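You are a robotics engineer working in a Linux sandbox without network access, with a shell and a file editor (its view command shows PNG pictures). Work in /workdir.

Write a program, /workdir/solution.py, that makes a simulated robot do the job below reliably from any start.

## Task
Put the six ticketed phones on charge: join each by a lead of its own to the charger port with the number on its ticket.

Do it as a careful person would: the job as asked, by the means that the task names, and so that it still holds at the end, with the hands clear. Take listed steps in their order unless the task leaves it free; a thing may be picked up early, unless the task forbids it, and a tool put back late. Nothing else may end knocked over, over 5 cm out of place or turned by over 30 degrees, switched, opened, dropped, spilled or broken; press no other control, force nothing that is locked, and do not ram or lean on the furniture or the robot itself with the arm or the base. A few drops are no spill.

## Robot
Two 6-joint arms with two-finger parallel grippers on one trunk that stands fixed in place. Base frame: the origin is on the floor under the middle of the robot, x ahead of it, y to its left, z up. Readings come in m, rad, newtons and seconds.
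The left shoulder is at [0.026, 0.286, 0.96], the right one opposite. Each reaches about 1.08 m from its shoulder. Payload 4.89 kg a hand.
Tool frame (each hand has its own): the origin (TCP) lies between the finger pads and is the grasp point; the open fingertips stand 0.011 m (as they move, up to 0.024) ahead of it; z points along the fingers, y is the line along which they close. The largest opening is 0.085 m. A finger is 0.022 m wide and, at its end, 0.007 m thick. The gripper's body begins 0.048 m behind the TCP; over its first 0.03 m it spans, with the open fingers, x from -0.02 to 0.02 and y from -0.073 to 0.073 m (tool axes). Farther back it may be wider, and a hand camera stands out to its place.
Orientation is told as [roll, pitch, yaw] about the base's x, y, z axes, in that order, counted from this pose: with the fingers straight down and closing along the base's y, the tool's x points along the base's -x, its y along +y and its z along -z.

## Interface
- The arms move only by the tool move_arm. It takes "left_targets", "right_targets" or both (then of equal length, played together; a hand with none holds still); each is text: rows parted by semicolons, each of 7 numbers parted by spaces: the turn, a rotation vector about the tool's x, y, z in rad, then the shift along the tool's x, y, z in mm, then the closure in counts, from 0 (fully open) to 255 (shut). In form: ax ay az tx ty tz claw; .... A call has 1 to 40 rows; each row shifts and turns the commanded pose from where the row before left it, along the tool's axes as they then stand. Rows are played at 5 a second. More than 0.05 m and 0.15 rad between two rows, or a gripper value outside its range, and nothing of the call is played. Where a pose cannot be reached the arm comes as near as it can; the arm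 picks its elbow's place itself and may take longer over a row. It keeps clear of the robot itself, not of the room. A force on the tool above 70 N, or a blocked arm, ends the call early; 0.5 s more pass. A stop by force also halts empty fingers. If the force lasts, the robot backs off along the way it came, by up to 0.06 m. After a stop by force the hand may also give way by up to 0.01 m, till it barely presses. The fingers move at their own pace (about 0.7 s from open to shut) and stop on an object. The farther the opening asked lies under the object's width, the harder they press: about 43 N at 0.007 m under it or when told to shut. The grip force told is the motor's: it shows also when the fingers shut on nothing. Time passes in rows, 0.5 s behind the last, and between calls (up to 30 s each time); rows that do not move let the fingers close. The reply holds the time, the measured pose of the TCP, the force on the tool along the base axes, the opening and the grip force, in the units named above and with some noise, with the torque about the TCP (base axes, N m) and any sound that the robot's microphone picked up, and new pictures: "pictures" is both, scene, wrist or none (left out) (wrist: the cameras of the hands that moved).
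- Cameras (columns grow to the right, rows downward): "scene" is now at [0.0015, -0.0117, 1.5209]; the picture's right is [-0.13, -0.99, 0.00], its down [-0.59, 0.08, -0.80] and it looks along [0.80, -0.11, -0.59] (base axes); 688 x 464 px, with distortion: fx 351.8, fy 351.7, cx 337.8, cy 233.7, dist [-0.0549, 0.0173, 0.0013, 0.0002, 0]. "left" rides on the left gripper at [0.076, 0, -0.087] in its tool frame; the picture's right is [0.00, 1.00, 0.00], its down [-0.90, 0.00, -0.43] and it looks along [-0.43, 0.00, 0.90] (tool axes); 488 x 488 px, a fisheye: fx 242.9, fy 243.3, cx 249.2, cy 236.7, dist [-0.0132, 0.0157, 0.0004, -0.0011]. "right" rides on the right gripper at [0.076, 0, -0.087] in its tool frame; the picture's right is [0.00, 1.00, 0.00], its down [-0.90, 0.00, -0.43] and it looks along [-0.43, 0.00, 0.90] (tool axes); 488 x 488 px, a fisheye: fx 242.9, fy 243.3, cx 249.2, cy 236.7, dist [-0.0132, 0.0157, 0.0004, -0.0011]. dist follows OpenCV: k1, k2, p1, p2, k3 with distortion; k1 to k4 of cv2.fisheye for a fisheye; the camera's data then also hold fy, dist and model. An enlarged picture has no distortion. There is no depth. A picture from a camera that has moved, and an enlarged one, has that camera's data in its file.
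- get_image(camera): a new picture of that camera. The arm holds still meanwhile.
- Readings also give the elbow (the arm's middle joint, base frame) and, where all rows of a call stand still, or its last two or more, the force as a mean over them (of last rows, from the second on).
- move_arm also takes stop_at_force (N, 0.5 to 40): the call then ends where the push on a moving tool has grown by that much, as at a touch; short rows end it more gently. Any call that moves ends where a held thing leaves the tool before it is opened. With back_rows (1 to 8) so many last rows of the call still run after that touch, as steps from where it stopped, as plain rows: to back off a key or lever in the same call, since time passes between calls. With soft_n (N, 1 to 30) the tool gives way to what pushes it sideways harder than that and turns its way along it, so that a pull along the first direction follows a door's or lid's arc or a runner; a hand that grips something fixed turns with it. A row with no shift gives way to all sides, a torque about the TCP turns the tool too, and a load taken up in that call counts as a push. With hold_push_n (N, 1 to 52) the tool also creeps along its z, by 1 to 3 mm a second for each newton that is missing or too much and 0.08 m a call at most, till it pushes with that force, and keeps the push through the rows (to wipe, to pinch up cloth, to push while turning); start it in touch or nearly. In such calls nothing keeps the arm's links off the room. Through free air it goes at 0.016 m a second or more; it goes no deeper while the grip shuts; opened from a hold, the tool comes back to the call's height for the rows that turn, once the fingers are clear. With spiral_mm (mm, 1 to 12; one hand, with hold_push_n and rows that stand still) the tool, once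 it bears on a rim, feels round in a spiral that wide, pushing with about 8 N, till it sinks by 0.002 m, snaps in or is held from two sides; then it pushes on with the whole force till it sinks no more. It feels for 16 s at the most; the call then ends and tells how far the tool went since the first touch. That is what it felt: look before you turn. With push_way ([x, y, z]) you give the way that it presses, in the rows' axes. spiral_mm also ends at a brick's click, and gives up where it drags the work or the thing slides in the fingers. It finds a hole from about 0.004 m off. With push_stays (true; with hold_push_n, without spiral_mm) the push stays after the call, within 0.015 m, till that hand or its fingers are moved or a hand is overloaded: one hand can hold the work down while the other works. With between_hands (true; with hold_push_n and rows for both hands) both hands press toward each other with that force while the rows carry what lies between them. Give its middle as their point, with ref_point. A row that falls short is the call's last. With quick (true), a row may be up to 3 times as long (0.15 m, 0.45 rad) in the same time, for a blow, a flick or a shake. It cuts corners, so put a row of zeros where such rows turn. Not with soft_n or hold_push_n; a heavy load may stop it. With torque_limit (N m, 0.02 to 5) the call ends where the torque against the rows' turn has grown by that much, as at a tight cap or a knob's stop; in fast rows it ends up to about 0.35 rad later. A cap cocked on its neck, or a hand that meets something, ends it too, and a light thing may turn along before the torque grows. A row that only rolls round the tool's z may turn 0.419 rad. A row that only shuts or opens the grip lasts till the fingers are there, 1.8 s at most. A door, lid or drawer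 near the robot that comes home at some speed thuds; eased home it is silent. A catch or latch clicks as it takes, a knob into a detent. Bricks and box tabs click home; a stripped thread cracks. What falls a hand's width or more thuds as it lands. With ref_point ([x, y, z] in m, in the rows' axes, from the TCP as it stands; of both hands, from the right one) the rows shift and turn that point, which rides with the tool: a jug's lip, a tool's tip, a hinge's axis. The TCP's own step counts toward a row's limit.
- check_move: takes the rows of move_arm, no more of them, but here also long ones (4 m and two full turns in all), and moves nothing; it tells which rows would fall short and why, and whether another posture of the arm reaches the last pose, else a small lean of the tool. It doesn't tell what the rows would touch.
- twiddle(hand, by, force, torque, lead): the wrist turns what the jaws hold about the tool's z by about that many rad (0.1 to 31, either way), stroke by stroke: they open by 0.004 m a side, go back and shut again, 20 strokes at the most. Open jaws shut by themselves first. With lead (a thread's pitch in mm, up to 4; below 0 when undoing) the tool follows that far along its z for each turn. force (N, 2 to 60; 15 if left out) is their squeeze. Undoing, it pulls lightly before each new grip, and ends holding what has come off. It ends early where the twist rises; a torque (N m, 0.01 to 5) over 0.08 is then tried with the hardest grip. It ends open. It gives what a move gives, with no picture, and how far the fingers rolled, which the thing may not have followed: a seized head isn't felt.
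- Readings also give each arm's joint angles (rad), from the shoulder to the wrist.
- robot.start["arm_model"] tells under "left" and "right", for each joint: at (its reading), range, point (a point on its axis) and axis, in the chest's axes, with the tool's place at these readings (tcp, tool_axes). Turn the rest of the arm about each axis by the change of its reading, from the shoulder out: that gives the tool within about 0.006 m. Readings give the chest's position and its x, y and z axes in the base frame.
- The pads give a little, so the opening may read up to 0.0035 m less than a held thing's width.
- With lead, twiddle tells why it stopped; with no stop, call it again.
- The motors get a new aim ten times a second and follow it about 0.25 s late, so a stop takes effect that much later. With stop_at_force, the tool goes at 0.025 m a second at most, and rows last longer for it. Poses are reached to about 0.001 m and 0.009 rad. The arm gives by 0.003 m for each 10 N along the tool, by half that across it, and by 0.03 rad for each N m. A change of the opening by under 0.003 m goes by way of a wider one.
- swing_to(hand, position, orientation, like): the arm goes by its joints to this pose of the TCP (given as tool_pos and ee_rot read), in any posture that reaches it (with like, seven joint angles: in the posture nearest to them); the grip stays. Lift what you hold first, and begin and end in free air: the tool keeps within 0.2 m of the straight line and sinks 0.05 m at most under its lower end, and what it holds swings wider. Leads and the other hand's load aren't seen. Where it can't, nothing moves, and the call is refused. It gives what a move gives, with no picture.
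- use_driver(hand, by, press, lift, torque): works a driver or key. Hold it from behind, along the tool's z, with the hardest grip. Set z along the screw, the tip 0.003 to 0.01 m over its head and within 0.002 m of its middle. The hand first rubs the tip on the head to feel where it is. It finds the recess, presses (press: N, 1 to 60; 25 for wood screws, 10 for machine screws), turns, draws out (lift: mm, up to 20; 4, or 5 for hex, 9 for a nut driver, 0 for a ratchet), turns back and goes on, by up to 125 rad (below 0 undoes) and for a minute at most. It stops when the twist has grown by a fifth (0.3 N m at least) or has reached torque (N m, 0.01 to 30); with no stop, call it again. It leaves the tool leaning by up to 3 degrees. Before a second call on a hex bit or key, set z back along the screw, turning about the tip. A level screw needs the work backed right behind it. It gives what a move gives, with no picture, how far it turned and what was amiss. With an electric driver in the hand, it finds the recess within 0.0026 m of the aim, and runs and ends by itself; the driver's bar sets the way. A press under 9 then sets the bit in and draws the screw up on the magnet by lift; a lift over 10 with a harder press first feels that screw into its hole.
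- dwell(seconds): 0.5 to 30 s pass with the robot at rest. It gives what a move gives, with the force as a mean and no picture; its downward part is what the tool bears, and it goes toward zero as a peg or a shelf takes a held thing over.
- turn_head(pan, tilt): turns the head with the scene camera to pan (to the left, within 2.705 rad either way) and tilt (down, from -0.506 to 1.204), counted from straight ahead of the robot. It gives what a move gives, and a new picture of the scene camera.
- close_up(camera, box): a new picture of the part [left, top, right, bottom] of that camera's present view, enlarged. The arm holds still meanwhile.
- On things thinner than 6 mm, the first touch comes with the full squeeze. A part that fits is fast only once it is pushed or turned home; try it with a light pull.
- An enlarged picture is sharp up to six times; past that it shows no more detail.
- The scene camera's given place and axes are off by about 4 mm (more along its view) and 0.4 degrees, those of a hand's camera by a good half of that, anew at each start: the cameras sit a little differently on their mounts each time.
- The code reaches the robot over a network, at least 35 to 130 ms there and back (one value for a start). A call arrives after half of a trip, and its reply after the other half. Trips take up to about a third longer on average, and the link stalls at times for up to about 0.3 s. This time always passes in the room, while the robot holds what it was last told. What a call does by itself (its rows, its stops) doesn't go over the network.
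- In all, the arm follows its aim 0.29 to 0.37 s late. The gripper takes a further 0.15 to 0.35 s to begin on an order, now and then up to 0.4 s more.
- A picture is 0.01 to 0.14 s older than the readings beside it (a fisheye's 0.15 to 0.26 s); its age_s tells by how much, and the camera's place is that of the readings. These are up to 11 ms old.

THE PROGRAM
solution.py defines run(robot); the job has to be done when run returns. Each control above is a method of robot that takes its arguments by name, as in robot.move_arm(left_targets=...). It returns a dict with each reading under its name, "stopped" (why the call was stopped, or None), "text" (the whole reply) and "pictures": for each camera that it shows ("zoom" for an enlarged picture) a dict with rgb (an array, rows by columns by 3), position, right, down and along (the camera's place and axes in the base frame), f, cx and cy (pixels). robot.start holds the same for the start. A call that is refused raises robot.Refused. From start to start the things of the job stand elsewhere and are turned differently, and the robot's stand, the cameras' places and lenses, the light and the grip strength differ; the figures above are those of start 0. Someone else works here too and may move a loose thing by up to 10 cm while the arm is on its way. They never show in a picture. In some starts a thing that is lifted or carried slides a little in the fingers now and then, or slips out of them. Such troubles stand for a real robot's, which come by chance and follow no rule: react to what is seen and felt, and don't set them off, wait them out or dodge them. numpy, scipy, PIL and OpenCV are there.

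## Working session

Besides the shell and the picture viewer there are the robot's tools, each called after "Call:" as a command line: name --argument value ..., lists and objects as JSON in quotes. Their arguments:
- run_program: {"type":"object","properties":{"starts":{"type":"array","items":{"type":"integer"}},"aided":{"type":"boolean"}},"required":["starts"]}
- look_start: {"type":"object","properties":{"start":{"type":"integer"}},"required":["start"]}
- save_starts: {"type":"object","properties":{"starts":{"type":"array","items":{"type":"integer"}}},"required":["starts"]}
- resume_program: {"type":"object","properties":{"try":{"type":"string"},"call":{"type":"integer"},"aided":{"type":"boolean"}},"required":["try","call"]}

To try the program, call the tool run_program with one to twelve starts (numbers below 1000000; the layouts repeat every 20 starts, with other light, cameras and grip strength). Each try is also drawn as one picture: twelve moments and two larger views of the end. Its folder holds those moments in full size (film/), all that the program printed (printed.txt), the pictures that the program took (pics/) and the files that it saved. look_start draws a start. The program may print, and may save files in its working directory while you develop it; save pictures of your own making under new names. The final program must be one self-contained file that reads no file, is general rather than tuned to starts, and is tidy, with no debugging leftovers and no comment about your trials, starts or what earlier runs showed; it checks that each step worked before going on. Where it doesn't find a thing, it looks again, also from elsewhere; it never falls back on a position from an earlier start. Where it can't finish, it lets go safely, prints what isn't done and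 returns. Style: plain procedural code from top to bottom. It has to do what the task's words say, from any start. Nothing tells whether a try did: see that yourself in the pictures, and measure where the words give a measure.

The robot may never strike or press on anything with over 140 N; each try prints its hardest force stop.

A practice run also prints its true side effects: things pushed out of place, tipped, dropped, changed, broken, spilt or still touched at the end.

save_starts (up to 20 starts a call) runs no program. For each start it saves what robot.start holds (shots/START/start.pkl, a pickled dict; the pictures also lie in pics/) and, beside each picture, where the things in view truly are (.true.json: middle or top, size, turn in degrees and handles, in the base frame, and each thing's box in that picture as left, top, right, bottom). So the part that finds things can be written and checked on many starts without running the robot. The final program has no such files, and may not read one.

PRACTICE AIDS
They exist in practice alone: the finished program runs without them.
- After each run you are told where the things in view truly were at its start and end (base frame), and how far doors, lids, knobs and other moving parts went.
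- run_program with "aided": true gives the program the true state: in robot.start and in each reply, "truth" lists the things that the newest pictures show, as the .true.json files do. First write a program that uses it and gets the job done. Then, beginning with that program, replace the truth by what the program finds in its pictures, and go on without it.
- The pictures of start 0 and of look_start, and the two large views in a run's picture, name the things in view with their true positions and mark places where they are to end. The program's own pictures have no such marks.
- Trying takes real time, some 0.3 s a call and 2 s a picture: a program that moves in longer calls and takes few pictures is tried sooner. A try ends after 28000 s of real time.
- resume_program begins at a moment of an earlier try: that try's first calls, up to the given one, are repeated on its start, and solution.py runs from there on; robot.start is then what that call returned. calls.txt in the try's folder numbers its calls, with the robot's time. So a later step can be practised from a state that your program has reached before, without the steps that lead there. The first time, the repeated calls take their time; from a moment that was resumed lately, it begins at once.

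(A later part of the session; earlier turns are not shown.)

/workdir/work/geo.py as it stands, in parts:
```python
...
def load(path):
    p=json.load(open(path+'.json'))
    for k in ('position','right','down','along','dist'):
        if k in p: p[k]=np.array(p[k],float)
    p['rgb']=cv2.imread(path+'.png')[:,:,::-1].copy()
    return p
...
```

View /workdir/work/m.png

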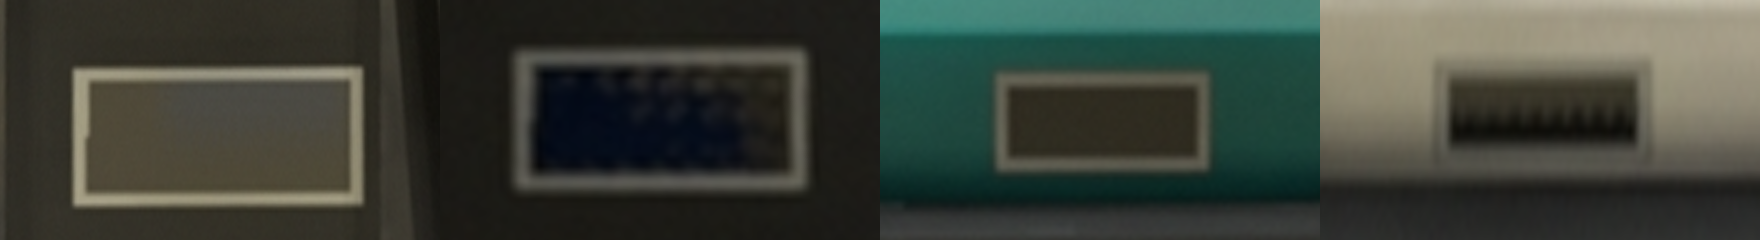

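```bash
cd /workdir; mkdir -p src; cat > src/a_head.py <<'EOF'
"""Put six ticketed phones on charge, each by its own lead to the port with its ticket's number.

Lengths are in metres and angles in radians. The charger and the two phone racks stand in one
row, the "station". Its frame has the origin on the table under the middle of the charger's
front, x pointing into the ports, y to the left and z up.
"""
import cv2
import numpy as np
from scipy.optimize import least_squares, linear_sum_assignment
from scipy.spatial.transform import Rotation

# ---------------------------------------------------------------- the shapes of things
TABLE_GUESS = 0.74
TABLE_HALF_WIDTH = 0.38
PORT_Y = 0.026 * np.array([2.5, 1.5, 0.5, -0.5, -1.5, -2.5])
PHONE_Y = np.array([0.2937, 0.2135, 0.1333, -0.1333, -0.2135, -0.2937])
TICKET_DIGIT = dict(x=0.047, z=0.0295, width=0.0265, height=0.038)
PORT_DIGIT = dict(x=0.0185, z=0.045, width=0.013, height=0.021)
BODY_LENGTH = 0.024
BOOT_LENGTH = 0.009
PLUGS = {
    "large": dict(width=0.016, height=0.008, metal=(0.009, 0.012, 0.0045),
                  socket_z=0.022, socket_inside=(0.0131, 0.0055)),
    "small": dict(width=0.0122, height=0.0065, metal=(0.0065, 0.0083, 0.0026),
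                  socket_z=0.025, socket_inside=(0.0094, 0.0036)),
}
DIGIT_SHAPES = """
...###.... ..#####... ...####... .....###.. .########. ...#####..
.#####.... .########. .########. .....###.. .########. ..#######.
######.... ####..###. .###..###. ....####.. .##....... .###..###.
##..###... ###....### ###....### ...##.##.. .##....... ###.......
....###... .......### .......##. ...##.##.. .##....... ###.......
....###... ......###. ......###. ..##..##.. .#######.. ###.####..
....###... .....####. ....####.. ..##..##.. #########. #########.
....###... ....####.. ....#####. .##...##.. ###...#### ###....###
....###... ...###.... .......### ##....##.. .......### ###....###
....###... ..###..... .......### ########## .......### ###....###
....###... .###...... ###....### ########## .......### ###....###
....###... ####...... ####..#### ......##.. ###...#### .###..####
########## ########## .########. ......##.. .########. ..#######.
########## ########## ...#####.. ......##.. ..#####... ...#####..
"""
DIGITS = [np.array([[c == "#" for c in line.split()[k]] for line in DIGIT_SHAPES.split("\n")[1:-1]],
                   np.float32) for k in range(6)]

# ---------------------------------------------------------------- the robot
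HANDS = ("left", "right")
FINGERS_DOWN = np.diag([-1.0, 1.0, -1.0])
FINGERTIP = 0.024
FULL_OPENING = 0.085
PARK = {"left": np.array([0.42, 0.47, 1.02]), "right": np.array([0.42, -0.47, 1.02])}
EOF
cat > src/b_geom.py <<'EOF'


# ================================================================ geometry
def about_z(angle):
    return Rotation.from_rotvec([0, 0, angle]).as_matrix()


def tool_axes(yaw, pitch=0.0):
    return Rotation.from_euler("xyz", [0, pitch, yaw]).as_matrix() @ FINGERS_DOWN


def wrap(angle):
    return (angle + np.pi) % (2 * np.pi) - np.pi


def in_base(station, x, y, z):
    return station["origin"] + about_z(station["yaw"]) @ np.array([x, y, z])


def in_station(station, points):
    return (points - station["origin"]) @ about_z(station["yaw"])


def camera_axes(pic):
    return np.column_stack([pic["right"], pic["down"], pic["along"]])


def project(pic, points):
    """Pixel (column, row) of points given in the base frame."""
    x, y, z = np.moveaxis((np.asarray(points) - pic["position"]) @ camera_axes(pic), -1, 0)
    if pic.get("model") == "fisheye":
        r = np.hypot(x, y) + 1e-12
        angle = np.arctan2(r, z)
        bent = angle * np.polyval([*pic["dist"][::-1], 1], angle ** 2)
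        a, b = x / r * bent, y / r * bent
    else:
        a, b = x / np.maximum(z, 1e-6), y / np.maximum(z, 1e-6)
        if pic.get("model"):
            r2 = np.minimum(a * a + b * b, 3.0)
            scale = 1 + pic["dist"][0] * r2 + pic["dist"][1] * r2 ** 2
            a, b = a * scale, b * scale
    return np.stack([pic["f"] * a + pic["cx"], pic.get("fy", pic["f"]) * b + pic["cy"]], -1)


def sample(pic, points):
    """Colours of a grid of points, and which of them lie inside the picture."""
    uv = project(pic, points).astype(np.float32)
    rows, cols = pic["rgb"].shape[:2]
    seen = (uv[..., 0] > 0) & (uv[..., 0] < cols - 1) & (uv[..., 1] > 0) & (uv[..., 1] < rows - 1)
    rgb = cv2.remap(pic["rgb"].astype(np.float32), uv[..., 0], uv[..., 1], cv2.INTER_LINEAR,
                    borderMode=cv2.BORDER_REPLICATE)
    return rgb, seen


def grid(centre, across, down, width, height, step):
    """Points on a plane round a centre, laid out like the pixels of a picture."""
    cols = np.arange(-round(width / 2 / step), round(width / 2 / step) + 1) * step
    rows = np.arange(-round(height / 2 / step), round(height / 2 / step) + 1) * step
    return centre + cols[None, :, None] * across + rows[:, None, None] * down


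def flat_grid(centre, yaw, width, length, step):
    """A level grid as seen from above, with the direction yaw pointing up."""
    axes = about_z(yaw)
    return grid(centre, -axes[:, 1], -axes[:, 0], width, length, step)


def peak(score):
    """Row, column (to a fraction of a pixel) and value of the highest point."""
    r, c = np.unravel_index(np.argmax(score), score.shape)
    place = []
    for line, i in ((score[:, c], r), (score[r], c)):
        bend = line[i - 1] - 2 * line[i] + line[i + 1] if 0 < i < len(line) - 1 else 0
        place.append(i + 0.5 * (line[i - 1] - line[i + 1]) / bend if bend < 0 else float(i))
    return place[0], place[1], float(score[r, c])


def grid_point(points, row, col):
    return points[0, 0] + row * (points[1, 0] - points[0, 0]) + col * (points[0, 1] - points[0, 0])


def window(image, row, col, half_rows, half_cols):
    """A part of an image round a pixel, with the part's first row and column."""
    r0, c0 = max(int(round(row)) - half_rows, 0), max(int(round(col)) - half_cols, 0)
    return image[r0:int(round(row)) + half_rows + 1, c0:int(round(col)) + half_cols + 1], r0, c0
EOF
cat > src/c_move.py <<'EOF'


# ================================================================ moving and taking pictures
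def measured_pose(reply, hand):
    turn = Rotation.from_euler("xyz", reply[hand + "_ee_rot"]).as_matrix()
    return np.array(reply[hand + "_tool_pos"], float), turn @ FINGERS_DOWN


def new_arm(start, hand):
    """What the program keeps about an arm: its commanded pose, last readings and camera."""
    pos, axes = measured_pose(start, hand)
    pic = start["pictures"][hand]
    lens = {k: v for k, v in pic.items() if k != "rgb"}
    return dict(hand=hand, pos=pos, axes=axes, claw=0, reply=start, lens=lens, mount_error=np.zeros(6),
                mount_pos=axes.T @ (pic["position"] - pos), mount_axes=axes.T @ camera_axes(pic),
                column=np.array(start["arm_model"][hand]["point"][0][:2]))


def claw_for(opening):
    return int(np.clip(round(255 * (1 - opening / FULL_OPENING)), 0, 255))


def leg_rows(arm, pos, axes=None, step=0.045, count=None):
    """Rows of a straight leg from the commanded pose, which is advanced to the leg's end."""
    axes = arm["axes"] if axes is None else axes
    turn = Rotation.from_matrix(arm["axes"].T @ axes).as_rotvec()
    shift = pos - arm["pos"]
    count = count or int(max(1, np.ceil(np.linalg.norm(shift) / step), np.ceil(np.linalg.norm(turn) / 0.14)))
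    rows = []
    for _ in range(count):
        numbers = [*(turn / count), *(1000 * arm["axes"].T @ shift / count)]
        rows.append(" ".join("%.5f" % n for n in numbers) + " %d" % arm["claw"])
        arm["axes"] = arm["axes"] @ Rotation.from_rotvec(turn / count).as_matrix()
    arm["pos"], arm["axes"] = np.array(pos, float), axes
    return rows


def still_rows(arm, count=1):
    return ["0 0 0 0 0 0 %d" % arm["claw"]] * count


def note_reply(arm, reply, touching=False):
    """Keep the readings, and keep the record of the commanded pose true to them."""
    arm["reply"] = reply
    pos, axes = measured_pose(reply, arm["hand"])
    turn = Rotation.from_matrix(arm["axes"].T @ axes).as_rotvec()
    off = np.linalg.norm(pos - arm["pos"]) > 0.003 or np.linalg.norm(turn) > 0.025
    share = 1.0 if reply["stopped"] or (off and not touching) else 0.0 if touching else 0.15
    arm["pos"] = arm["pos"] + share * (pos - arm["pos"])
    arm["axes"] = arm["axes"] @ Rotation.from_rotvec(share * turn).as_matrix()


def play(robot, arm, rows, touching=False, **options):
    """Play rows with one arm. touching says that the tool may end up pressing on something."""
    for first in range(0, len(rows), 40):
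        reply = robot.move_arm(**{arm["hand"] + "_targets": ";".join(rows[first:first + 40])}, **options)
        if reply["stopped"]:
            break
    note_reply(arm, reply, touching)
    return reply


def play_both(robot, arms, rows):
    count = max(len(rows[hand]) for hand in HANDS)
    rows = {hand: rows[hand] + still_rows(arms[hand], count - len(rows[hand])) for hand in HANDS}
    for first in range(0, count, 40):
        reply = robot.move_arm(**{hand + "_targets": ";".join(rows[hand][first:first + 40]) for hand in HANDS})
        if reply["stopped"]:
            break
    for hand in HANDS:
        note_reply(arms[hand], reply)


def with_pose(pic, position, axes):
    return dict(pic, position=position, right=axes[:, 0], down=axes[:, 1], along=axes[:, 2])


def corrected(pic, mount_error):
    axes = camera_axes(pic)
    return with_pose(pic, pic["position"] + axes @ mount_error[:3],
                     axes @ Rotation.from_rotvec(mount_error[3:]).as_matrix())


def enlarge(robot, camera, view, size, points):
    """An enlarged picture of a camera that takes in the given points."""
    uv = project(view, points).reshape(-1, 2)
    low, high = np.clip(uv.min(0), 0, np.array(size) - 20), np.clip(uv.max(0), 0, size)
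    high = np.maximum(high, low + 20)
    return robot.close_up(camera=camera, box=[int(n) for n in (*low, *high)])["pictures"]["zoom"]


def hand_picture(robot, arm, points):
    pos, axes = measured_pose(arm["reply"], arm["hand"])
    view = with_pose(arm["lens"], pos + axes @ arm["mount_pos"], axes @ arm["mount_axes"])
    size = robot.start["pictures"][arm["hand"]]["rgb"].shape[1::-1]
    return corrected(enlarge(robot, arm["hand"], view, size, points), arm["mount_error"])


def scene_picture(robot, view, points):
    return enlarge(robot, "scene", view, view["rgb"].shape[1::-1], points)


def outline(centre, yaw, width, length):
    """Corners and side middles of a level rectangle."""
    steps = [(i * length / 2, j * width / 2, 0) for i in (-1, 0, 1) for j in (-1, 0, 1)]
    return centre + np.array(steps) @ about_z(yaw).T


def viewing_place(arm, target, axes, distance, lean):
    """The TCP's place from which the camera sees a target this far off and this far over its axis."""
    camera = axes @ arm["mount_axes"]
    sight = np.cos(lean) * camera[:, 2] - np.sin(lean) * camera[:, 1]
    return target - distance * sight - axes @ arm["mount_pos"]
EOF
cat > src/d_station.py <<'EOF'


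# ================================================================ finding and reading the station
def digit_template(digit, size, step):
    """A dark digit with a pale margin, at the scale of a grid."""
    fine = cv2.resize(DIGITS[digit], (round(size["width"] / step) * 4, round(size["height"] / step) * 4))
    margin = 4 * max(1, round(0.003 / step))
    fine = np.pad(fine, ((margin, margin), (2 * margin, 2 * margin)))
    return 1 - cv2.resize(fine, None, fx=0.25, fy=0.25, interpolation=cv2.INTER_AREA)


def match(image, template):
    """Normalised correlation with the template's middle at each pixel."""
    rows, cols = template.shape
    padded = cv2.copyMakeBorder(image, rows // 2, (rows - 1) // 2, cols // 2, (cols - 1) // 2,
                                cv2.BORDER_REPLICATE)
    return cv2.matchTemplate(padded, template, cv2.TM_CCOEFF_NORMED)


def ticket_row(pic, centre):
    """The station's pose from the row of six ticket digits, or None."""
    step, best = 0.002, (0, None, None, None)
    templates = [digit_template(d, TICKET_DIGIT, step) for d in range(6)]
    shifts = np.round(-PHONE_Y / step).astype(int)
    for yaw in np.radians(np.arange(-21, 22, 3)):
        points = flat_grid(centre, yaw, 1.3, 0.6, step)
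        rgb, seen = sample(pic, points)
        likeness = np.max([match(rgb.mean(2), t) for t in templates], 0) * seen
        wide = cv2.dilate(likeness, np.ones((7, 7)))
        row, col, score = peak(np.mean([np.roll(wide, -s, 1) for s in shifts], 0))
        if score > best[0]:
            best = (score, points, likeness, (row, col))
    score, points, likeness, place = best
    if score < 0.6:
        return None
    found = []
    for shift in shifts:
        part, r0, c0 = window(likeness, place[0], place[1] + shift, 8, 8)
        if part.size == 0 or part.max() < 0.45:
            return None
        row, col, _ = peak(part)
        found.append(grid_point(points, r0 + row, c0 + col))
    slope, middle = np.polyfit(PHONE_Y, np.array(found), 1)
    yaw = np.arctan2(-slope[0], slope[1])
    print("row score %.2f scale %.3f" % (score, np.linalg.norm(slope)))  #DBG
    return dict(origin=middle - about_z(yaw) @ [TICKET_DIGIT["x"], 0, TICKET_DIGIT["z"]], yaw=yaw)


def digit_scores(pic, station, y, size, dark):
    """How much the digit printed at this place looks like each of 1 to 6."""
    step = size["height"] / 80
    centre = in_base(station, size["x"], y, size["z"])
    rgb, _ = sample(pic, flat_grid(centre, station["yaw"], 2.2 * size["width"], 1.6 * size["height"], step))
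    grey = rgb.mean(2)
    low, high = np.percentile(window(grey, grey.shape[0] / 2, grey.shape[1] / 2, 36, 22)[0], [8, 92])
    ink = (grey < (low + high) / 2) == dark
    _, labels, stats, middles = cv2.connectedComponentsWithStats(ink.astype(np.uint8))
    fitting = [k for k in range(1, len(stats)) if 60 < stats[k, 3] < 100 and stats[k, 4] > 400
               and abs(middles[k, 0] / grey.shape[1] - 0.5) < 0.22]
    if not fitting:
        return np.zeros(6)
    k = min(fitting, key=lambda k: abs(middles[k, 0] / grey.shape[1] - 0.5))
    left, top, width, height = stats[k, :4]
    shape = cv2.resize((labels == k)[top:top + height, left:left + width].astype(np.float32), (10, 14),
                       interpolation=cv2.INTER_AREA)
    return np.nan_to_num([np.corrcoef(shape.ravel(), d.ravel())[0, 1] for d in DIGITS])


def numbers_from(scores, least):
    """Give each of six digits a different number; None if the reading is doubtful."""
    scores = np.array(scores)
    rows, cols = linear_sum_assignment(-scores)
    print("digits", cols + 1, np.round(scores[rows, cols], 2), np.round(np.sort(scores, 1)[:, -2], 2))  #DBG
    return [int(c) + 1 for c in cols] if np.sort(scores[rows, cols])[1] > least else None


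def find_station(robot):
    """Find the station with the head camera and read the tickets and the port numbers."""
    for pan, tilt in ((0, 0.8), (0.3, 0.7), (-0.3, 0.7), (0, 0.95)):
        view = robot.turn_head(pan=pan, tilt=tilt)["pictures"]["scene"]
        centre = about_z(pan / 2) @ [0.78, 0, TABLE_GUESS + TICKET_DIGIT["z"]]
        station = ticket_row(scene_picture(robot, view, outline(centre, pan / 2, 1.0, 0.4)), centre)
        if station is None:
            continue
        tickets = []
        for rack in (PHONE_Y[:3], PHONE_Y[3:]):
            middle = in_base(station, TICKET_DIGIT["x"], rack[1], TICKET_DIGIT["z"])
            pic = scene_picture(robot, view, outline(middle, station["yaw"], 0.25, 0.1))
            tickets += [digit_scores(pic, station, y, TICKET_DIGIT, True) for y in rack]
        middle = in_base(station, PORT_DIGIT["x"], 0, PORT_DIGIT["z"])
        pic = scene_picture(robot, view, outline(middle, station["yaw"], 0.2, 0.1))
        station["tickets"] = numbers_from(tickets, 0.6)
        station["port_numbers"] = numbers_from([digit_scores(pic, station, y, PORT_DIGIT, False)
                                                for y in PORT_Y], 0.3)
        if station["tickets"] and station["port_numbers"]:
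            return station
    return None


def box_sum(image, width, height, step):
    """Sum of an image over a centred box whose sides need not be whole pixels."""
    sides = []
    for half in (width / 2 / step, height / 2 / step):
        at = np.arange(-np.ceil(half), np.ceil(half) + 1)
        sides.append(np.clip(half + 0.5 - np.abs(at), 0, 1).astype(np.float32))
    return cv2.sepFilter2D(image, -1, *sides, borderType=cv2.BORDER_REPLICATE) * step ** 2


def socket_map(pic, centre, yaw, kind, width, height):
    """How much each point of an upright face looks like a socket: dark within a pale rim."""
    step = 0.00015
    points = grid(centre, -about_z(yaw)[:, 1], np.array([0, 0, -1.0]), width, height, step)
    rgb, seen = sample(pic, points)
    light = np.log(rgb.mean(2) + 8)
    w, h = PLUGS[kind]["socket_inside"]
    sizes = [(w + grow, h + grow) for grow in (-0.0018, 0, 0.0014, 0.003)]
    sums = [box_sum(light, a, b, step) for a, b in sizes]
    inner, rim, outer = [(sums[i + 1] - sums[i]) / (np.prod(sizes[i + 1]) - np.prod(sizes[i])) for i in range(3)]
    score = np.minimum(rim - inner, 1) + (rim - outer if kind == "large" else 0)
    return points, score * seen, step


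def find_socket(pic, guess, yaw, kind, slack):
    """The point of the face through guess at which a socket shows, and how plainly it does."""
    points, score, step = socket_map(pic, guess, yaw, kind, 2 * slack + 0.02, 2 * slack + 0.012)
    reach = round(slack / step)
    part, r0, c0 = window(score, score.shape[0] // 2, score.shape[1] // 2, reach, reach)
    row, col, value = peak(part)
    return grid_point(points, r0 + row, c0 + col), value


def find_ports(pic, station, slack):
    """The charger's ports that show in a picture: a list of (index, point on the line of sight)."""
    centre = in_base(station, 0, 0, PLUGS["large"]["socket_z"])
    points, score, step = socket_map(pic, centre, station["yaw"], "large", 0.16 + 2 * slack, 0.012 + 2 * slack)
    shifts = np.round(-PORT_Y / step).astype(int)
    wide = cv2.dilate(score, np.ones((15, 15)))
    together = np.mean([np.roll(wide, -s, 1) for s in shifts], 0)
    reach = round(slack / step)
    part, r0, c0 = window(together, score.shape[0] // 2, score.shape[1] // 2, reach, reach)
    row, col, _ = peak(part)
    ports = []
    for index, shift in enumerate(shifts):
        part, r1, c1 = window(score, r0 + row, c0 + col + shift, 18, 18)
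        r, c, value = peak(part)
        if value > 0.3:
            ports.append((index, grid_point(points, r1 + r, c1 + c)))
    print("ports", len(ports), "%.2f" % together.max())  #DBG
    return ports


def fit_station(station, sightings):
    """Fit the station's pose and each hand camera's mounting error to the ports seen."""
    def misses(x):
        pose = dict(origin=x[:3], yaw=x[3])
        errors = dict(zip(HANDS, x[4:].reshape(2, 6)))
        out = [x[4:] / np.tile([0.003] * 3 + [0.004] * 3, 2), [(x[2] - TABLE_GUESS) / 0.005]]
        for hand, pic, indices, pixels in sightings:
            ports = np.array([in_base(pose, 0, PORT_Y[i], PLUGS["large"]["socket_z"]) for i in indices])
            size = np.linalg.norm(ports - pic["position"], axis=1)[:, None] / pic["f"]
            out.append(((project(corrected(pic, errors[hand]), ports) - pixels) * size / 0.00015).ravel())
        return np.concatenate(out)

    fit = least_squares(misses, [*station["origin"], station["yaw"]] + [0.0] * 12, loss="soft_l1", x_scale=0.001)
    print("fit", np.round(fit.x, 4), "rms %.2f" % np.sqrt(np.mean(fit.fun[13:] ** 2)))  #DBG
    station.update(origin=fit.x[:3], yaw=fit.x[3])
    return dict(zip(HANDS, fit.x[4:].reshape(2, 6))), np.median(np.abs(fit.fun[13:]))


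def calibrate(robot, arms, station, hand, sightings):
    """Look at the ports from several sides with one hand; true if they fit the charger's shape."""
    arm = arms[hand]
    side = 1 if hand == "left" else -1
    for yaw, pitch, distance, lean in ((-0.7, -0.35, 0.23, 0.15), (-0.1, -0.85, 0.20, 0.25),
                                       (0.55, -0.45, 0.22, 0.1), (0, -0.15, 0.19, 0.1)):
        target = in_base(station, 0, 0, PLUGS["large"]["socket_z"])
        axes = tool_axes(station["yaw"] + side * yaw, pitch)
        place = viewing_place(arm, target, axes, distance, lean)
        place[2] = max(place[2], station["origin"][2] + 0.1)
        play(robot, arm, leg_rows(arm, place, axes) + still_rows(arm, 2))
        arm["mount_error"] = np.zeros(6)
        pic = hand_picture(robot, arm, outline(target, station["yaw"], 0.19, 0.05))
        ports = find_ports(pic, station, 0.02)
        if len(ports) >= 4:
            sightings.append((hand, pic, [i for i, _ in ports], project(pic, np.array([p for _, p in ports]))))
    if sum(sighting[0] == hand for sighting in sightings) < 3:
        return False
    errors, miss = fit_station(station, sightings)
    for name in HANDS:
        arms[name]["mount_error"] = errors[name]
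    return miss < 2
EOF
cat > src/z_survey.py <<'EOF'


def run(robot):
    import pickle
    arms = {hand: new_arm(robot.start, hand) for hand in HANDS}
    play_both(robot, arms, {hand: leg_rows(arms[hand], PARK[hand], tool_axes(0)) for hand in HANDS})
    station = find_station(robot)
    print(station)
    sightings = []
    log = []
    for hand in HANDS:
        arm = arms[hand]
        side = 1 if hand == "left" else -1
        print(calibrate(robot, arms, station, hand, sightings))
        for y in (0.09, 0.28):
            target = in_base(station, -0.11, side * y, 0)
            axes = tool_axes(station["yaw"])
            play(robot, arm, leg_rows(arm, viewing_place(arm, target, axes, 0.26, 0.3), axes) + still_rows(arm, 2))
            log.append(('top', hand, hand_picture(robot, arm, outline(target, station["yaw"], 0.24, 0.24))))
        target = in_base(station, 0, side * 0.2135, 0.025)
        axes = tool_axes(station["yaw"], -0.5)
        play(robot, arm, leg_rows(arm, viewing_place(arm, target, axes, 0.22, 0.15), axes) + still_rows(arm, 2))
        pic = hand_picture(robot, arm, outline(target, station["yaw"], 0.2, 0.03))
        log.append(('rack', hand, pic))
        for y in PHONE_Y[:3]:
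            p, v = find_socket(pic, in_base(station, 0, side * y, 0.025), station["yaw"], "small", 0.005)
            print(np.round(in_station(station, p), 4), round(v, 2))
        play(robot, arm, leg_rows(arm, PARK[hand], tool_axes(0)))
    pickle.dump(dict(log=log, station=station, sightings=sightings, errors={h: arms[h]["mount_error"] for h in HANDS}), open('survey.pkl', 'wb'))
EOF
cat src/a_head.py src/b_geom.py src/c_move.py src/d_station.py src/z_survey.py > solution.py
cat > work/t5.py <<'EOF'
import sys; sys.path[:0]=['work','.']
from geo import load
from solution import *
import time
p=load('runs/002_start3/pics/001_zoom'); t=time.time()
st=ticket_row(p,np.array([0.78,0,0.7695])); print(st,time.time()-t)
numbers_from([digit_scores(p,st,y,TICKET_DIGIT,True) for y in PHONE_Y],.5)
p=load('runs/002_start3/pics/002_zoom')
numbers_from([digit_scores(p,st,y,PORT_DIGIT,False) for y in PORT_Y],.5)
S=[]
for n in ('006','009','012'):
    p=load('runs/003_start3/pics/%s_zoom'%n); t=time.time(); ports=find_ports(p,st,0.02); print(time.time()-t)
    S.append(('left',p,[i for i,_ in ports],project(p,np.array([q for _,q in ports]))))
print(fit_station(st,S))
EOF
python3 work/t5.py
```

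```text
row score 0.92 scale 1.012
{'origin': array([0.67780259, 0.07403514, 0.74      ]), 'yaw': np.float64(0.0061905460906637524)} 1.9571642875671387
digits [2 3 1 6 4 5] [0.94 0.93 0.95 0.94 0.96 0.93] [0.5  0.52 0.3  0.66 0.12 0.7 ]
digits [1 2 3 4 5 6] [0.31 0.73 0.72 0.64 0.58 0.64] [0.3  0.36 0.41 0.21 0.52 0.46]
ports 6 0.70
0.22076058387756348
ports 1 0.19
0.19944310188293457
ports 1 0.20
0.22746920585632324
fit [ 6.534e-01  5.730e-02  7.422e-01 -2.300e-02  1.000e-04  3.730e-02
 -1.720e-02  2.578e-01 -5.770e-02  1.570e-02  0.000e+00 -0.000e+00
  0.000e+00 -0.000e+00  0.000e+00 -0.000e+00] rms 1.66
({'left': array([ 6.79561944e-05,  3.72887736e-02, -1.72077530e-02,  2.57787768e-01,
       -5.76908636e-02,  1.56635950e-02]), 'right': array([ 2.27412355e-17, -4.95378025e-18,  1.64110903e-17, -5.85580439e-18,
        4.96837799e-17, -4.35435570e-17])}, np.float64(0.402869742834258))
```

```bash
cd /workdir; python3 - <<'EOF'
import re
s=open('src/c_move.py').read()
s=s.replace('''    return with_pose(pic, pic["position"] + axes @ mount_error[:3],
                     axes @ Rotation.from_rotvec(mount_error[3:]).as_matrix())''','''    return with_pose(dict(pic, uncorrected=pic), pic["position"] + axes @ mount_error[:3],
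                     axes @ Rotation.from_rotvec(mount_error[3:]).as_matrix())''')
open('src/c_move.py','w').write(s)
s=open('src/d_station.py').read()
i=s.index('def calibrate')
s=s[:i]+'''def calibrate(robot, arms, station, hand, sightings):
    """Look at the ports from several sides with one hand; true if they fit the charger's shape."""
    arm = arms[hand]
    side = 1 if hand == "left" else -1
    good = 0
    for yaw, pitch, distance, lean in ((-0.7, -0.65, 0.22, 0.2), (-0.1, -0.85, 0.19, 0.25),
                                       (0.5, -0.5, 0.22, 0.1), (0, -0.2, 0.19, 0.05)):
        target = in_base(station, 0, 0, PLUGS["large"]["socket_z"])
        axes = tool_axes(station["yaw"] + side * yaw, pitch)
        place = viewing_place(arm, target, axes, distance, lean)
        place[2] = max(place[2], station["origin"][2] + 0.1)
        play(robot, arm, leg_rows(arm, place, axes) + still_rows(arm, 2))
        pic = hand_picture(robot, arm, outline(target, station["yaw"], 0.17 if sightings else 0.21, 0.05))
        ports = find_ports(pic, station, 0.012 if sightings else 0.025)
        if len(ports) < 6:
            continue
        sighting = (hand, pic["uncorrected"], project(pic, ports))
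        pose, errors, miss = fit_station(station, sightings + [sighting])
        if miss < 2.5:
            good += 1
            sightings.append(sighting)
            station.update(pose)
            for name in HANDS:
                arms[name]["mount_error"] = errors[name]
    return good >= 3
'''
s=s.replace('''    """The charger's ports that show in a picture: a list of (index, point on the line of sight)."""''','''    """Points on the lines of sight to those of the charger's ports that show in a picture."""''')
s=s.replace('''    for index, shift in enumerate(shifts):
        part, r1, c1 = window(score, r0 + row, c0 + col + shift, 18, 18)''','''    for shift in shifts:
        part, r1, c1 = window(score, r0 + row, c0 + col + shift, 30, 30)''')
s=s.replace("ports.append((index, grid_point(points, r1 + r, c1 + c)))","ports.append(grid_point(points, r1 + r, c1 + c))")
s=s.replace("np.ones((15, 15))","np.ones((25, 25))")
s=s.replace("if value > 0.3:","if value > 0.25:")
s=s.replace('''        for hand, pic, indices, pixels in sightings:
            ports = np.array([in_base(pose, 0, PORT_Y[i], PLUGS["large"]["socket_z"]) for i in indices])
''','''        ports = np.array([in_base(pose, 0, y, PLUGS["large"]["socket_z"]) for y in PORT_Y])
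        for hand, pic, pixels in sightings:
''')
s=s.replace('''    station.update(origin=fit.x[:3], yaw=fit.x[3])
    return dict(zip(HANDS, fit.x[4:].reshape(2, 6))), np.median(np.abs(fit.fun[13:]))''','''    return (dict(origin=fit.x[:3], yaw=fit.x[3]), dict(zip(HANDS, fit.x[4:].reshape(2, 6))),
            np.sqrt(np.mean(fit.fun ** 2)))''')
open('src/d_station.py','w').write(s)
EOF
cat src/a_head.py src/b_geom.py src/c_move.py src/d_station.py src/z_survey.py > solution.py
python3 - <<'EOF'
s=open('work/t5.py').read()
s=s[:s.index('S=[]')]+'''S=[]
np.set_printoptions(suppress=True,linewidth=200)
for n in ('006','009','012'):
    p=load('runs/003_start3/pics/%s_zoom'%n); ports=find_ports(p,st,0.02)
    S.append(('left',p,project(p,np.array(ports))))
    pose,e,m=fit_station(st,S); st.update(pose)
'''
open('work/t5.py','w').write(s)
EOF
sed -i 's/^def run(robot):/def run(robot):\n    np.set_printoptions(suppress=True, linewidth=200)/' src/z_survey.py; cat src/a_head.py src/b_geom.py src/c_move.py src/d_station.py src/z_survey.py > solution.py
python3 work/t5.py
```

```text
row score 0.92 scale 1.012
{'origin': array([0.67780259, 0.07403514, 0.74      ]), 'yaw': np.float64(0.0061905460906637524)} 1.9026567935943604
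digits [2 3 1 6 4 5] [0.94 0.93 0.95 0.94 0.96 0.93] [0.5  0.52 0.3  0.66 0.12 0.7 ]
digits [1 2 3 4 5 6] [0.31 0.73 0.72 0.64 0.58 0.64] [0.3  0.36 0.41 0.21 0.52 0.46]
ports 6 0.75
fit [ 0.6688  0.067   0.7397 -0.012  -0.      0.     -0.0003 -0.0001  0.0016  0.0058  0.      0.     -0.      0.      0.      0.    ] rms 1.15
ports 6 0.49
fit [ 0.6669  0.0677  0.7419  0.0014 -0.      0.0012 -0.003  -0.0005  0.0064  0.0018 -0.     -0.      0.     -0.      0.     -0.    ] rms 0.92
ports 6 0.66
fit [ 0.6673  0.0666  0.7424  0.0005 -0.      0.0021 -0.0029  0.0018  0.0004  0.003   0.      0.      0.      0.      0.      0.    ] rms 0.96
```

Call:
run_program --starts '[0,3,6,9]'

```text
start 0: the program ran to its end; ended at 50 s after 36 calls; force stops 0; side effects: none; picture: runs/006_start0/film.png
truly, at the start (base frame, m): white charging lead middle [0.663, 0.22, 0.742]; large white plug middle [0.756, 0.17, 0.744], turned -102.0 degrees; small white plug middle [0.767, 0.229, 0.743], turned -102.0 degrees; red charging lead middle [0.643, 0.106, 0.742]; large red plug middle [0.737, 0.058, 0.744], turned -100.0 degrees; small red plug middle [0.747, 0.118, 0.743], turned -100.0 degrees; black charging lead middle [0.658, -0.017, 0.742]; large black plug middle [0.75, -0.07, 0.744], turned -104.0 degrees; small black plug middle [0.763, -0.011, 0.743], turned -104.0 degrees; blue charging lead middle [0.654, -0.146, 0.742]; large blue plug middle [0.755, -0.118, 0.744], turned -91.0 degrees; small blue plug middle [0.753, -0.178, 0.743], turned -91.0 degrees; grey charging lead middle [0.637, -0.292, 0.743]; large grey plug middle [0.727, -0.236, 0.744], turned -73.0 degrees; small grey plug middle [0.74, -0.295, 0.743], turned -74.0 degrees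; green charging lead middle [0.62, -0.374, 0.742]
truly, at the end (base frame, m): white charging lead middle [0.663, 0.22, 0.742]; large white plug middle [0.756, 0.17, 0.744], turned -102.0 degrees; small white plug middle [0.767, 0.229, 0.743], turned -102.0 degrees; red charging lead middle [0.643, 0.106, 0.742]; large red plug middle [0.737, 0.058, 0.744], turned -100.0 degrees; small red plug middle [0.747, 0.118, 0.743], turned -100.0 degrees; black charging lead middle [0.658, -0.017, 0.742]; large black plug middle [0.75, -0.07, 0.744], turned -104.0 degrees; small black plug middle [0.763, -0.011, 0.743], turned -104.0 degrees; blue charging lead middle [0.654, -0.146, 0.742]; large blue plug middle [0.755, -0.118, 0.744], turned -91.0 degrees; small blue plug middle [0.753, -0.178, 0.743], turned -91.0 degrees; grey charging lead middle [0.637, -0.292, 0.743]; large grey plug middle [0.727, -0.236, 0.744], turned -73.0 degrees; small grey plug middle [0.74, -0.295, 0.743], turned -74.0 degrees; green charging lead middle [0.62, -0.374, 0.742]
row score 0.90 scale 0.994
digits [2 3 1 6 4 5] [0.95 0.93 0.93 0.94 0.96 0.92] [0.49 0.53 0.33 0.66 0.13 0.68]
digits [1 2 3 4 5 6] [0.34 0.72 0.71 0.61 0.59 0.64] [0.32 0.35 0.38 0.21 0.53 0.46]
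{'origin': array([ 0.80933005, -0.08610218,  0.74      ]), 'yaw': np.float64(-0.004225706582032454), 'tickets': [2, 3, 1, 6, 4, 5], 'port_numbers': [1, 2, 3, 4, 5, 6]}
ports 6 0.65
fit [ 0.8162 -0.0851  0.7389 -0.0015  0.      0.0004 -0.0003  0.0017  0.0009  0.0019  0.     -0.     -0.     -0.      0.     -0.    ] rms 0.50
ports 6 1.20
fit [ 0.8157 -0.0839  0.7397  0.0016  0.0009  0.0001 -0.0011  0.0004  0.0003 -0.0009  0.      0.      0.     -0.     -0.      0.    ] rms 0.45
ports 6 1.04
fit [ 0.815  -0.0842  0.7403 -0.0068  0.0018  0.0005 -0.0019  0.0005 -0.0072  0.0023 -0.      0.     -0.     -0.      0.     -0.    ] rms 0.43
ports 6 0.82
fit [ 0.815  -0.0841  0.7409 -0.0027  0.0019  0.0014 -0.0021  0.002  -0.0068 -0.0002 -0.      0.      0.      0.     -0.     -0.    ] rms 0.82
True
[-0.      0.2928  0.0244] 0.44
[-0.      0.2128  0.0245] 0.56
[-0.      0.1327  0.0246] 0.49
ports 6 0.73
fit [ 0.815  -0.0841  0.7409 -0.0014  0.0018  0.0014 -0.0021  0.002  -0.0064 -0.0008 -0.0013  0.0017  0.0031 -0.0014 -0.0034  0.002 ] rms 0.74
ports 6 1.02
fit [ 0.8148 -0.084   0.7406 -0.0023  0.0019  0.001  -0.0022  0.0017 -0.0066 -0.0006 -0.0004  0.0031  0.0033  0.0059 -0.0067  0.0041] rms 0.84
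ports 6 0.96
fit [ 0.8145 -0.0841  0.7402  0.0021  0.0017  0.0006 -0.0022  0.0018 -0.0049 -0.003  -0.0006  0.0021  0.003   0.0035 -0.0046 -0.0002] rms 1.05
ports 6 0.74
fit [ 0.8145 -0.0841  0.74    0.0018  0.0017  0.0004 -0.0022  0.0018 -0.005  -0.003  -0.0008  0.0017  0.003   0.0023 -0.0038  0.0005] rms 1.01
True
[-0.     -0.2929  0.0242] 0.42
[-0.     -0.2129  0.0242] 0.4
[-0.     -0.1328  0.0242] 0.44

start 3: the program ran to its end; ended at 44 s after 36 calls; force stops 0; side effects: none; picture: runs/006_start3/film.png
truly, at the start (base frame, m): white charging lead middle [0.431, 0.37, 0.742]; large white plug middle [0.525, 0.322, 0.744], turned -101.0 degrees; small white plug middle [0.535, 0.381, 0.743], turned -101.0 degrees; red charging lead middle [0.444, 0.257, 0.742]; large red plug middle [0.531, 0.197, 0.744], turned -108.0 degrees; small red plug middle [0.548, 0.255, 0.743], turned -108.0 degrees; black charging lead middle [0.501, 0.154, 0.742]; large black plug middle [0.59, 0.099, 0.744], turned -107.0 degrees; small black plug middle [0.606, 0.157, 0.743], turned -107.0 degrees; blue charging lead middle [0.518, 0.021, 0.742]; large blue plug middle [0.62, 0.049, 0.744], turned -91.0 degrees; small blue plug middle [0.617, -0.011, 0.743], turned -91.0 degrees; grey charging lead middle [0.462, -0.108, 0.742]; large grey plug middle [0.562, -0.075, 0.744], turned -88.0 degrees; small grey plug middle [0.562, -0.135, 0.743], turned -88.0 degrees; green charging lead middle [0.492, -0.245, 0.742]
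truly, at the end (base frame, m): white charging lead middle [0.431, 0.37, 0.742]; large white plug middle [0.525, 0.322, 0.744], turned -101.0 degrees; small white plug middle [0.535, 0.381, 0.743], turned -101.0 degrees; red charging lead middle [0.444, 0.257, 0.742]; large red plug middle [0.531, 0.197, 0.744], turned -108.0 degrees; small red plug middle [0.548, 0.255, 0.743], turned -108.0 degrees; black charging lead middle [0.501, 0.154, 0.742]; large black plug middle [0.59, 0.099, 0.744], turned -107.0 degrees; small black plug middle [0.606, 0.157, 0.743], turned -107.0 degrees; blue charging lead middle [0.518, 0.021, 0.742]; large blue plug middle [0.62, 0.049, 0.744], turned -91.0 degrees; small blue plug middle [0.617, -0.011, 0.743], turned -91.0 degrees; grey charging lead middle [0.462, -0.108, 0.742]; large grey plug middle [0.562, -0.075, 0.744], turned -88.0 degrees; small grey plug middle [0.562, -0.135, 0.743], turned -88.0 degrees; green charging lead middle [0.492, -0.245, 0.742]
row score 0.93 scale 1.011
digits [2 3 1 6 4 5] [0.94 0.93 0.93 0.94 0.96 0.92] [0.5  0.52 0.35 0.66 0.12 0.68]
digits [1 2 3 4 5 6] [0.32 0.74 0.72 0.62 0.56 0.63] [0.3  0.36 0.4  0.22 0.5  0.44]
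{'origin': array([0.6767851 , 0.07280982, 0.74      ]), 'yaw': np.float64(0.008464522519355035), 'tickets': [2, 3, 1, 6, 4, 5], 'port_numbers': [1, 2, 3, 4, 5, 6]}
ports 5 0.33
ports 6 0.50
fit [ 0.6687  0.0649  0.7401  0.0406  0.0001  0.0001 -0.0005 -0.0005 -0.0012 -0.0193  0.      0.      0.     -0.     -0.     -0.    ] rms 1.81
ports 6 0.88
fit [ 0.6655  0.0649  0.7404  0.0076 -0.0008  0.     -0.0025  0.0025 -0.0032 -0.0028  0.     -0.     -0.      0.      0.      0.    ] rms 2.40
ports 6 0.76
fit [ 0.6657  0.0648  0.7404  0.0041 -0.0013 -0.     -0.002   0.0024 -0.0025 -0.0001 -0.     -0.      0.     -0.     -0.      0.    ] rms 2.22
True
[-0.      0.2923  0.0253] 0.4
[-0.      0.2127  0.0253] 0.53
[-0.      0.1328  0.0254] 0.42
ports 6 0.96
fit [ 0.6657  0.0648  0.7404  0.005  -0.0013 -0.0001 -0.002   0.0024 -0.0022 -0.0006 -0.0025 -0.0006  0.0045 -0.0011 -0.0023  0.0023] rms 1.91
ports 6 1.50
fit [ 0.6652  0.0653  0.7399  0.004  -0.0012 -0.0014 -0.0021 -0.0013 -0.0002  0.0001 -0.0008  0.0015  0.005   0.0091 -0.0062  0.0007] rms 2.31
ports 6 1.33
fit [ 0.665   0.0657  0.7398  0.0016 -0.0007 -0.0022 -0.0021 -0.0043 -0.0004  0.0014 -0.0002  0.0001  0.0051  0.0027 -0.0064 -0.0017] rms 2.36
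ports 6 1.30
fit [ 0.665   0.0657  0.7397  0.0015 -0.0006 -0.0023 -0.002  -0.0044 -0.0007  0.0015 -0.0002 -0.0002  0.005   0.002  -0.0062 -0.0015] rms 2.18
True
[-0.     -0.2934  0.0242] 0.56
[-0.     -0.2131  0.0242] 0.56
[-0.     -0.1334  0.0243] 0.68

start 6: the program ran to its end; ended at 47 s after 36 calls; force stops 0; side effects: none; picture: runs/006_start6/film.png
truly, at the start (base frame, m): white charging lead middle [0.591, 0.116, 0.742]; large white plug middle [0.691, 0.084, 0.744], turned -91.0 degrees; small white plug middle [0.691, 0.144, 0.743], turned -91.0 degrees; red charging lead middle [0.596, 0.013, 0.742]; large red plug middle [0.692, -0.032, 0.744], turned -98.0 degrees; small red plug middle [0.699, 0.028, 0.743], turned -98.0 degrees; black charging lead middle [0.669, 0.062, 0.745]; large black plug middle [0.765, 0.022, 0.744], turned -97.0 degrees; small black plug middle [0.771, 0.082, 0.743], turned -97.0 degrees; blue charging lead middle [0.606, -0.167, 0.742]; large blue plug middle [0.694, -0.112, 0.744], turned -68.0 degrees; small blue plug middle [0.711, -0.167, 0.743], turned -77.0 degrees; grey charging lead middle [0.673, -0.253, 0.742]; large grey plug middle [0.77, -0.21, 0.744], turned -78.0 degrees; small grey plug middle [0.774, -0.269, 0.743], turned -83.0 degrees; green charging lead middle [0.646, -0.338, 0.742]
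truly, at the end (base frame, m): white charging lead middle [0.591, 0.116, 0.742]; large white plug middle [0.691, 0.084, 0.744], turned -91.0 degrees; small white plug middle [0.691, 0.144, 0.743], turned -91.0 degrees; red charging lead middle [0.596, 0.013, 0.742]; large red plug middle [0.692, -0.032, 0.744], turned -98.0 degrees; small red plug middle [0.699, 0.028, 0.743], turned -98.0 degrees; black charging lead middle [0.669, 0.062, 0.745]; large black plug middle [0.765, 0.022, 0.744], turned -97.0 degrees; small black plug middle [0.771, 0.082, 0.743], turned -97.0 degrees; blue charging lead middle [0.606, -0.167, 0.742]; large blue plug middle [0.694, -0.112, 0.744], turned -68.0 degrees; small blue plug middle [0.711, -0.167, 0.743], turned -77.0 degrees; grey charging lead middle [0.673, -0.253, 0.742]; large grey plug middle [0.77, -0.21, 0.744], turned -78.0 degrees; small grey plug middle [0.774, -0.269, 0.743], turned -83.0 degrees; green charging lead middle [0.646, -0.338, 0.742]
row score 0.92 scale 0.995
digits [2 3 1 6 4 5] [0.95 0.93 0.94 0.93 0.97 0.9 ] [0.5  0.52 0.34 0.66 0.13 0.67]
digits [1 2 3 4 5 6] [0.36 0.77 0.71 0.64 0.56 0.64] [0.31 0.34 0.39 0.21 0.51 0.46]
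{'origin': array([ 0.82009125, -0.08261277,  0.74      ]), 'yaw': np.float64(-0.0028609122241687007), 'tickets': [2, 3, 1, 6, 4, 5], 'port_numbers': [1, 2, 3, 4, 5, 6]}
ports 6 0.70
fit [ 0.8125 -0.0818  0.7403  0.002   0.     -0.0001 -0.     -0.0009 -0.0005 -0.001  -0.     -0.     -0.      0.     -0.      0.    ] rms 0.43
ports 6 1.65
fit [ 0.8152 -0.0832  0.7398  0.0014  0.0006  0.0012  0.0026  0.0005  0.0002 -0.0011 -0.     -0.     -0.      0.     -0.      0.    ] rms 0.34
ports 6 1.49
fit [ 0.8148 -0.0838  0.7414 -0.0029  0.0002  0.0026  0.0017  0.     -0.002   0.0011  0.     -0.      0.      0.      0.     -0.    ] rms 0.37
ports 6 1.30
fit [ 0.8147 -0.084   0.7401 -0.0006  0.0001  0.0007  0.0021 -0.003  -0.0018 -0.0005  0.     -0.     -0.      0.      0.     -0.    ] rms 0.66
True
[-0.      0.2917  0.0246] 0.68
[-0.      0.2117  0.0247] 0.7
[-0.      0.1318  0.0248] 0.67
ports 6 0.90
fit [ 0.8147 -0.084   0.7401 -0.0012  0.0002  0.0007  0.0021 -0.003  -0.0021 -0.0002 -0.0002  0.0019 -0.0019  0.0012  0.0007 -0.0035] rms 0.59
ports 6 1.05
fit [ 0.8146 -0.0842  0.74   -0.0025 -0.      0.0005  0.0021 -0.0034 -0.0021  0.0002  0.0019  0.0015 -0.0024 -0.0002 -0.0077 -0.0053] rms 0.82
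ports 6 0.98
fit [ 0.8143 -0.0843  0.7395  0.0049 -0.0007 -0.      0.002  -0.0032  0.0011 -0.0042  0.0001  0.0011 -0.0024  0.0013  0.0017 -0.0071] rms 1.12
ports 6 0.76
fit [ 0.8142 -0.0844  0.7398  0.0037 -0.0006  0.      0.0019 -0.0041  0.0004 -0.0035 -0.0001  0.0022 -0.0028  0.0046  0.0021 -0.0061] rms 1.14
True
[ 0.     -0.2934  0.0238] 0.45
[ 0.     -0.213   0.0238] 0.38
[ 0.     -0.1327  0.0238] 0.53

start 9: the program ran to its end; ended at 49 s after 36 calls; force stops 0; side effects: none; picture: runs/006_start9/film.png
truly, at the start (base frame, m): white charging lead middle [0.486, 0.343, 0.743]; large white plug middle [0.546, 0.254, 0.745], turned -129.0 degrees; small white plug middle [0.584, 0.307, 0.743], turned -127.0 degrees; red charging lead middle [0.51, 0.246, 0.742]; large red plug middle [0.605, 0.2, 0.744], turned -100.0 degrees; small red plug middle [0.614, 0.259, 0.743], turned -102.0 degrees; black charging lead middle [0.513, 0.072, 0.743]; large black plug middle [0.621, 0.037, 0.744], turned -91.0 degrees; small black plug middle [0.606, 0.102, 0.743], turned -97.0 degrees; blue charging lead middle [0.454, 0.068, 0.742]; large blue plug middle [0.559, 0.069, 0.744], turned -102.0 degrees; small blue plug middle [0.542, 0.012, 0.743], turned -105.0 degrees; grey charging lead middle [0.417, -0.094, 0.741]; large grey plug middle [0.517, -0.06, 0.744], turned -87.0 degrees; small grey plug middle [0.518, -0.12, 0.743], turned -87.0 degrees; green charging lead middle [0.467, -0.277, 0.742]
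truly, at the end (base frame, m): white charging lead middle [0.486, 0.343, 0.743]; large white plug middle [0.546, 0.254, 0.745], turned -129.0 degrees; small white plug middle [0.584, 0.307, 0.743], turned -127.0 degrees; red charging lead middle [0.51, 0.246, 0.742]; large red plug middle [0.605, 0.2, 0.744], turned -100.0 degrees; small red plug middle [0.614, 0.259, 0.743], turned -102.0 degrees; black charging lead middle [0.513, 0.072, 0.743]; large black plug middle [0.621, 0.037, 0.744], turned -91.0 degrees; small black plug middle [0.606, 0.102, 0.743], turned -97.0 degrees; blue charging lead middle [0.454, 0.068, 0.742]; large blue plug middle [0.559, 0.069, 0.744], turned -102.0 degrees; small blue plug middle [0.542, 0.012, 0.743], turned -105.0 degrees; grey charging lead middle [0.417, -0.094, 0.741]; large grey plug middle [0.517, -0.06, 0.744], turned -87.0 degrees; small grey plug middle [0.518, -0.12, 0.743], turned -87.0 degrees; green charging lead middle [0.467, -0.277, 0.742]
row score 0.91 scale 0.992
digits [2 3 1 6 4 5] [0.95 0.93 0.93 0.94 0.97 0.91] [0.5  0.51 0.34 0.65 0.13 0.68]
digits [1 2 3 4 5 6] [0.33 0.73 0.73 0.64 0.59 0.64] [0.29 0.36 0.4  0.22 0.51 0.48]
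{'origin': array([0.66163688, 0.01950314, 0.74      ]), 'yaw': np.float64(-0.001841204132787267), 'tickets': [2, 3, 1, 6, 4, 5], 'port_numbers': [1, 2, 3, 4, 5, 6]}
ports 6 1.04
fit [ 0.6622  0.0152  0.7406  0.0021  0.     -0.0002  0.0001  0.0005  0.0003  0.0005 -0.      0.      0.     -0.     -0.      0.    ] rms 0.11
ports 6 1.37
fit [ 0.6648  0.0149  0.7408  0.0019  0.0013  0.0007  0.0019 -0.0006  0.0005  0.0016 -0.      0.      0.      0.     -0.     -0.    ] rms 0.09
ports 6 1.24
fit [ 0.6649  0.0154  0.7395 -0.0001  0.002  -0.0004  0.0022  0.0001 -0.0005  0.0022  0.      0.     -0.     -0.      0.      0.    ] rms 0.11
ports 6 1.08
fit [ 0.6649  0.0154  0.7394  0.0003  0.0019 -0.0005  0.0023 -0.0003 -0.0005  0.0021  0.     -0.     -0.     -0.     -0.     -0.    ] rms 0.17
True
[-0.      0.293   0.0244] 0.58
[-0.      0.2132  0.0244] 0.59
[-0.      0.1332  0.0243] 0.57
ports 6 1.34
fit [ 0.6649  0.0154  0.7394 -0.0001  0.002  -0.0005  0.0023 -0.0003 -0.0006  0.0023 -0.0006 -0.0001 -0.0003  0.0003  0.0011 -0.0011] rms 0.16
ports 6 1.44
fit [ 0.6649  0.0154  0.7394 -0.0005  0.0021 -0.0006  0.0023 -0.0002 -0.001   0.0024 -0.0008  0.0001  0.0003  0.0017  0.0021 -0.0002] rms 0.31
ports 6 1.32
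fit [ 0.6648  0.0157  0.7396  0.0008  0.0025 -0.0006  0.0022 -0.0006 -0.0014  0.0013 -0.0005 -0.0003 -0.0001 -0.0018  0.0029 -0.0022] rms 0.69
ports 6 1.21
fit [ 0.6648  0.0157  0.7395  0.0001  0.0025 -0.0006  0.0022 -0.0005 -0.0017  0.0017 -0.0008 -0.0004  0.     -0.0021  0.004  -0.0011] rms 0.69
True
[-0.     -0.2929  0.0248] 0.51
[-0.     -0.213   0.0247] 0.48
[-0.     -0.133   0.0247] 0.55
```

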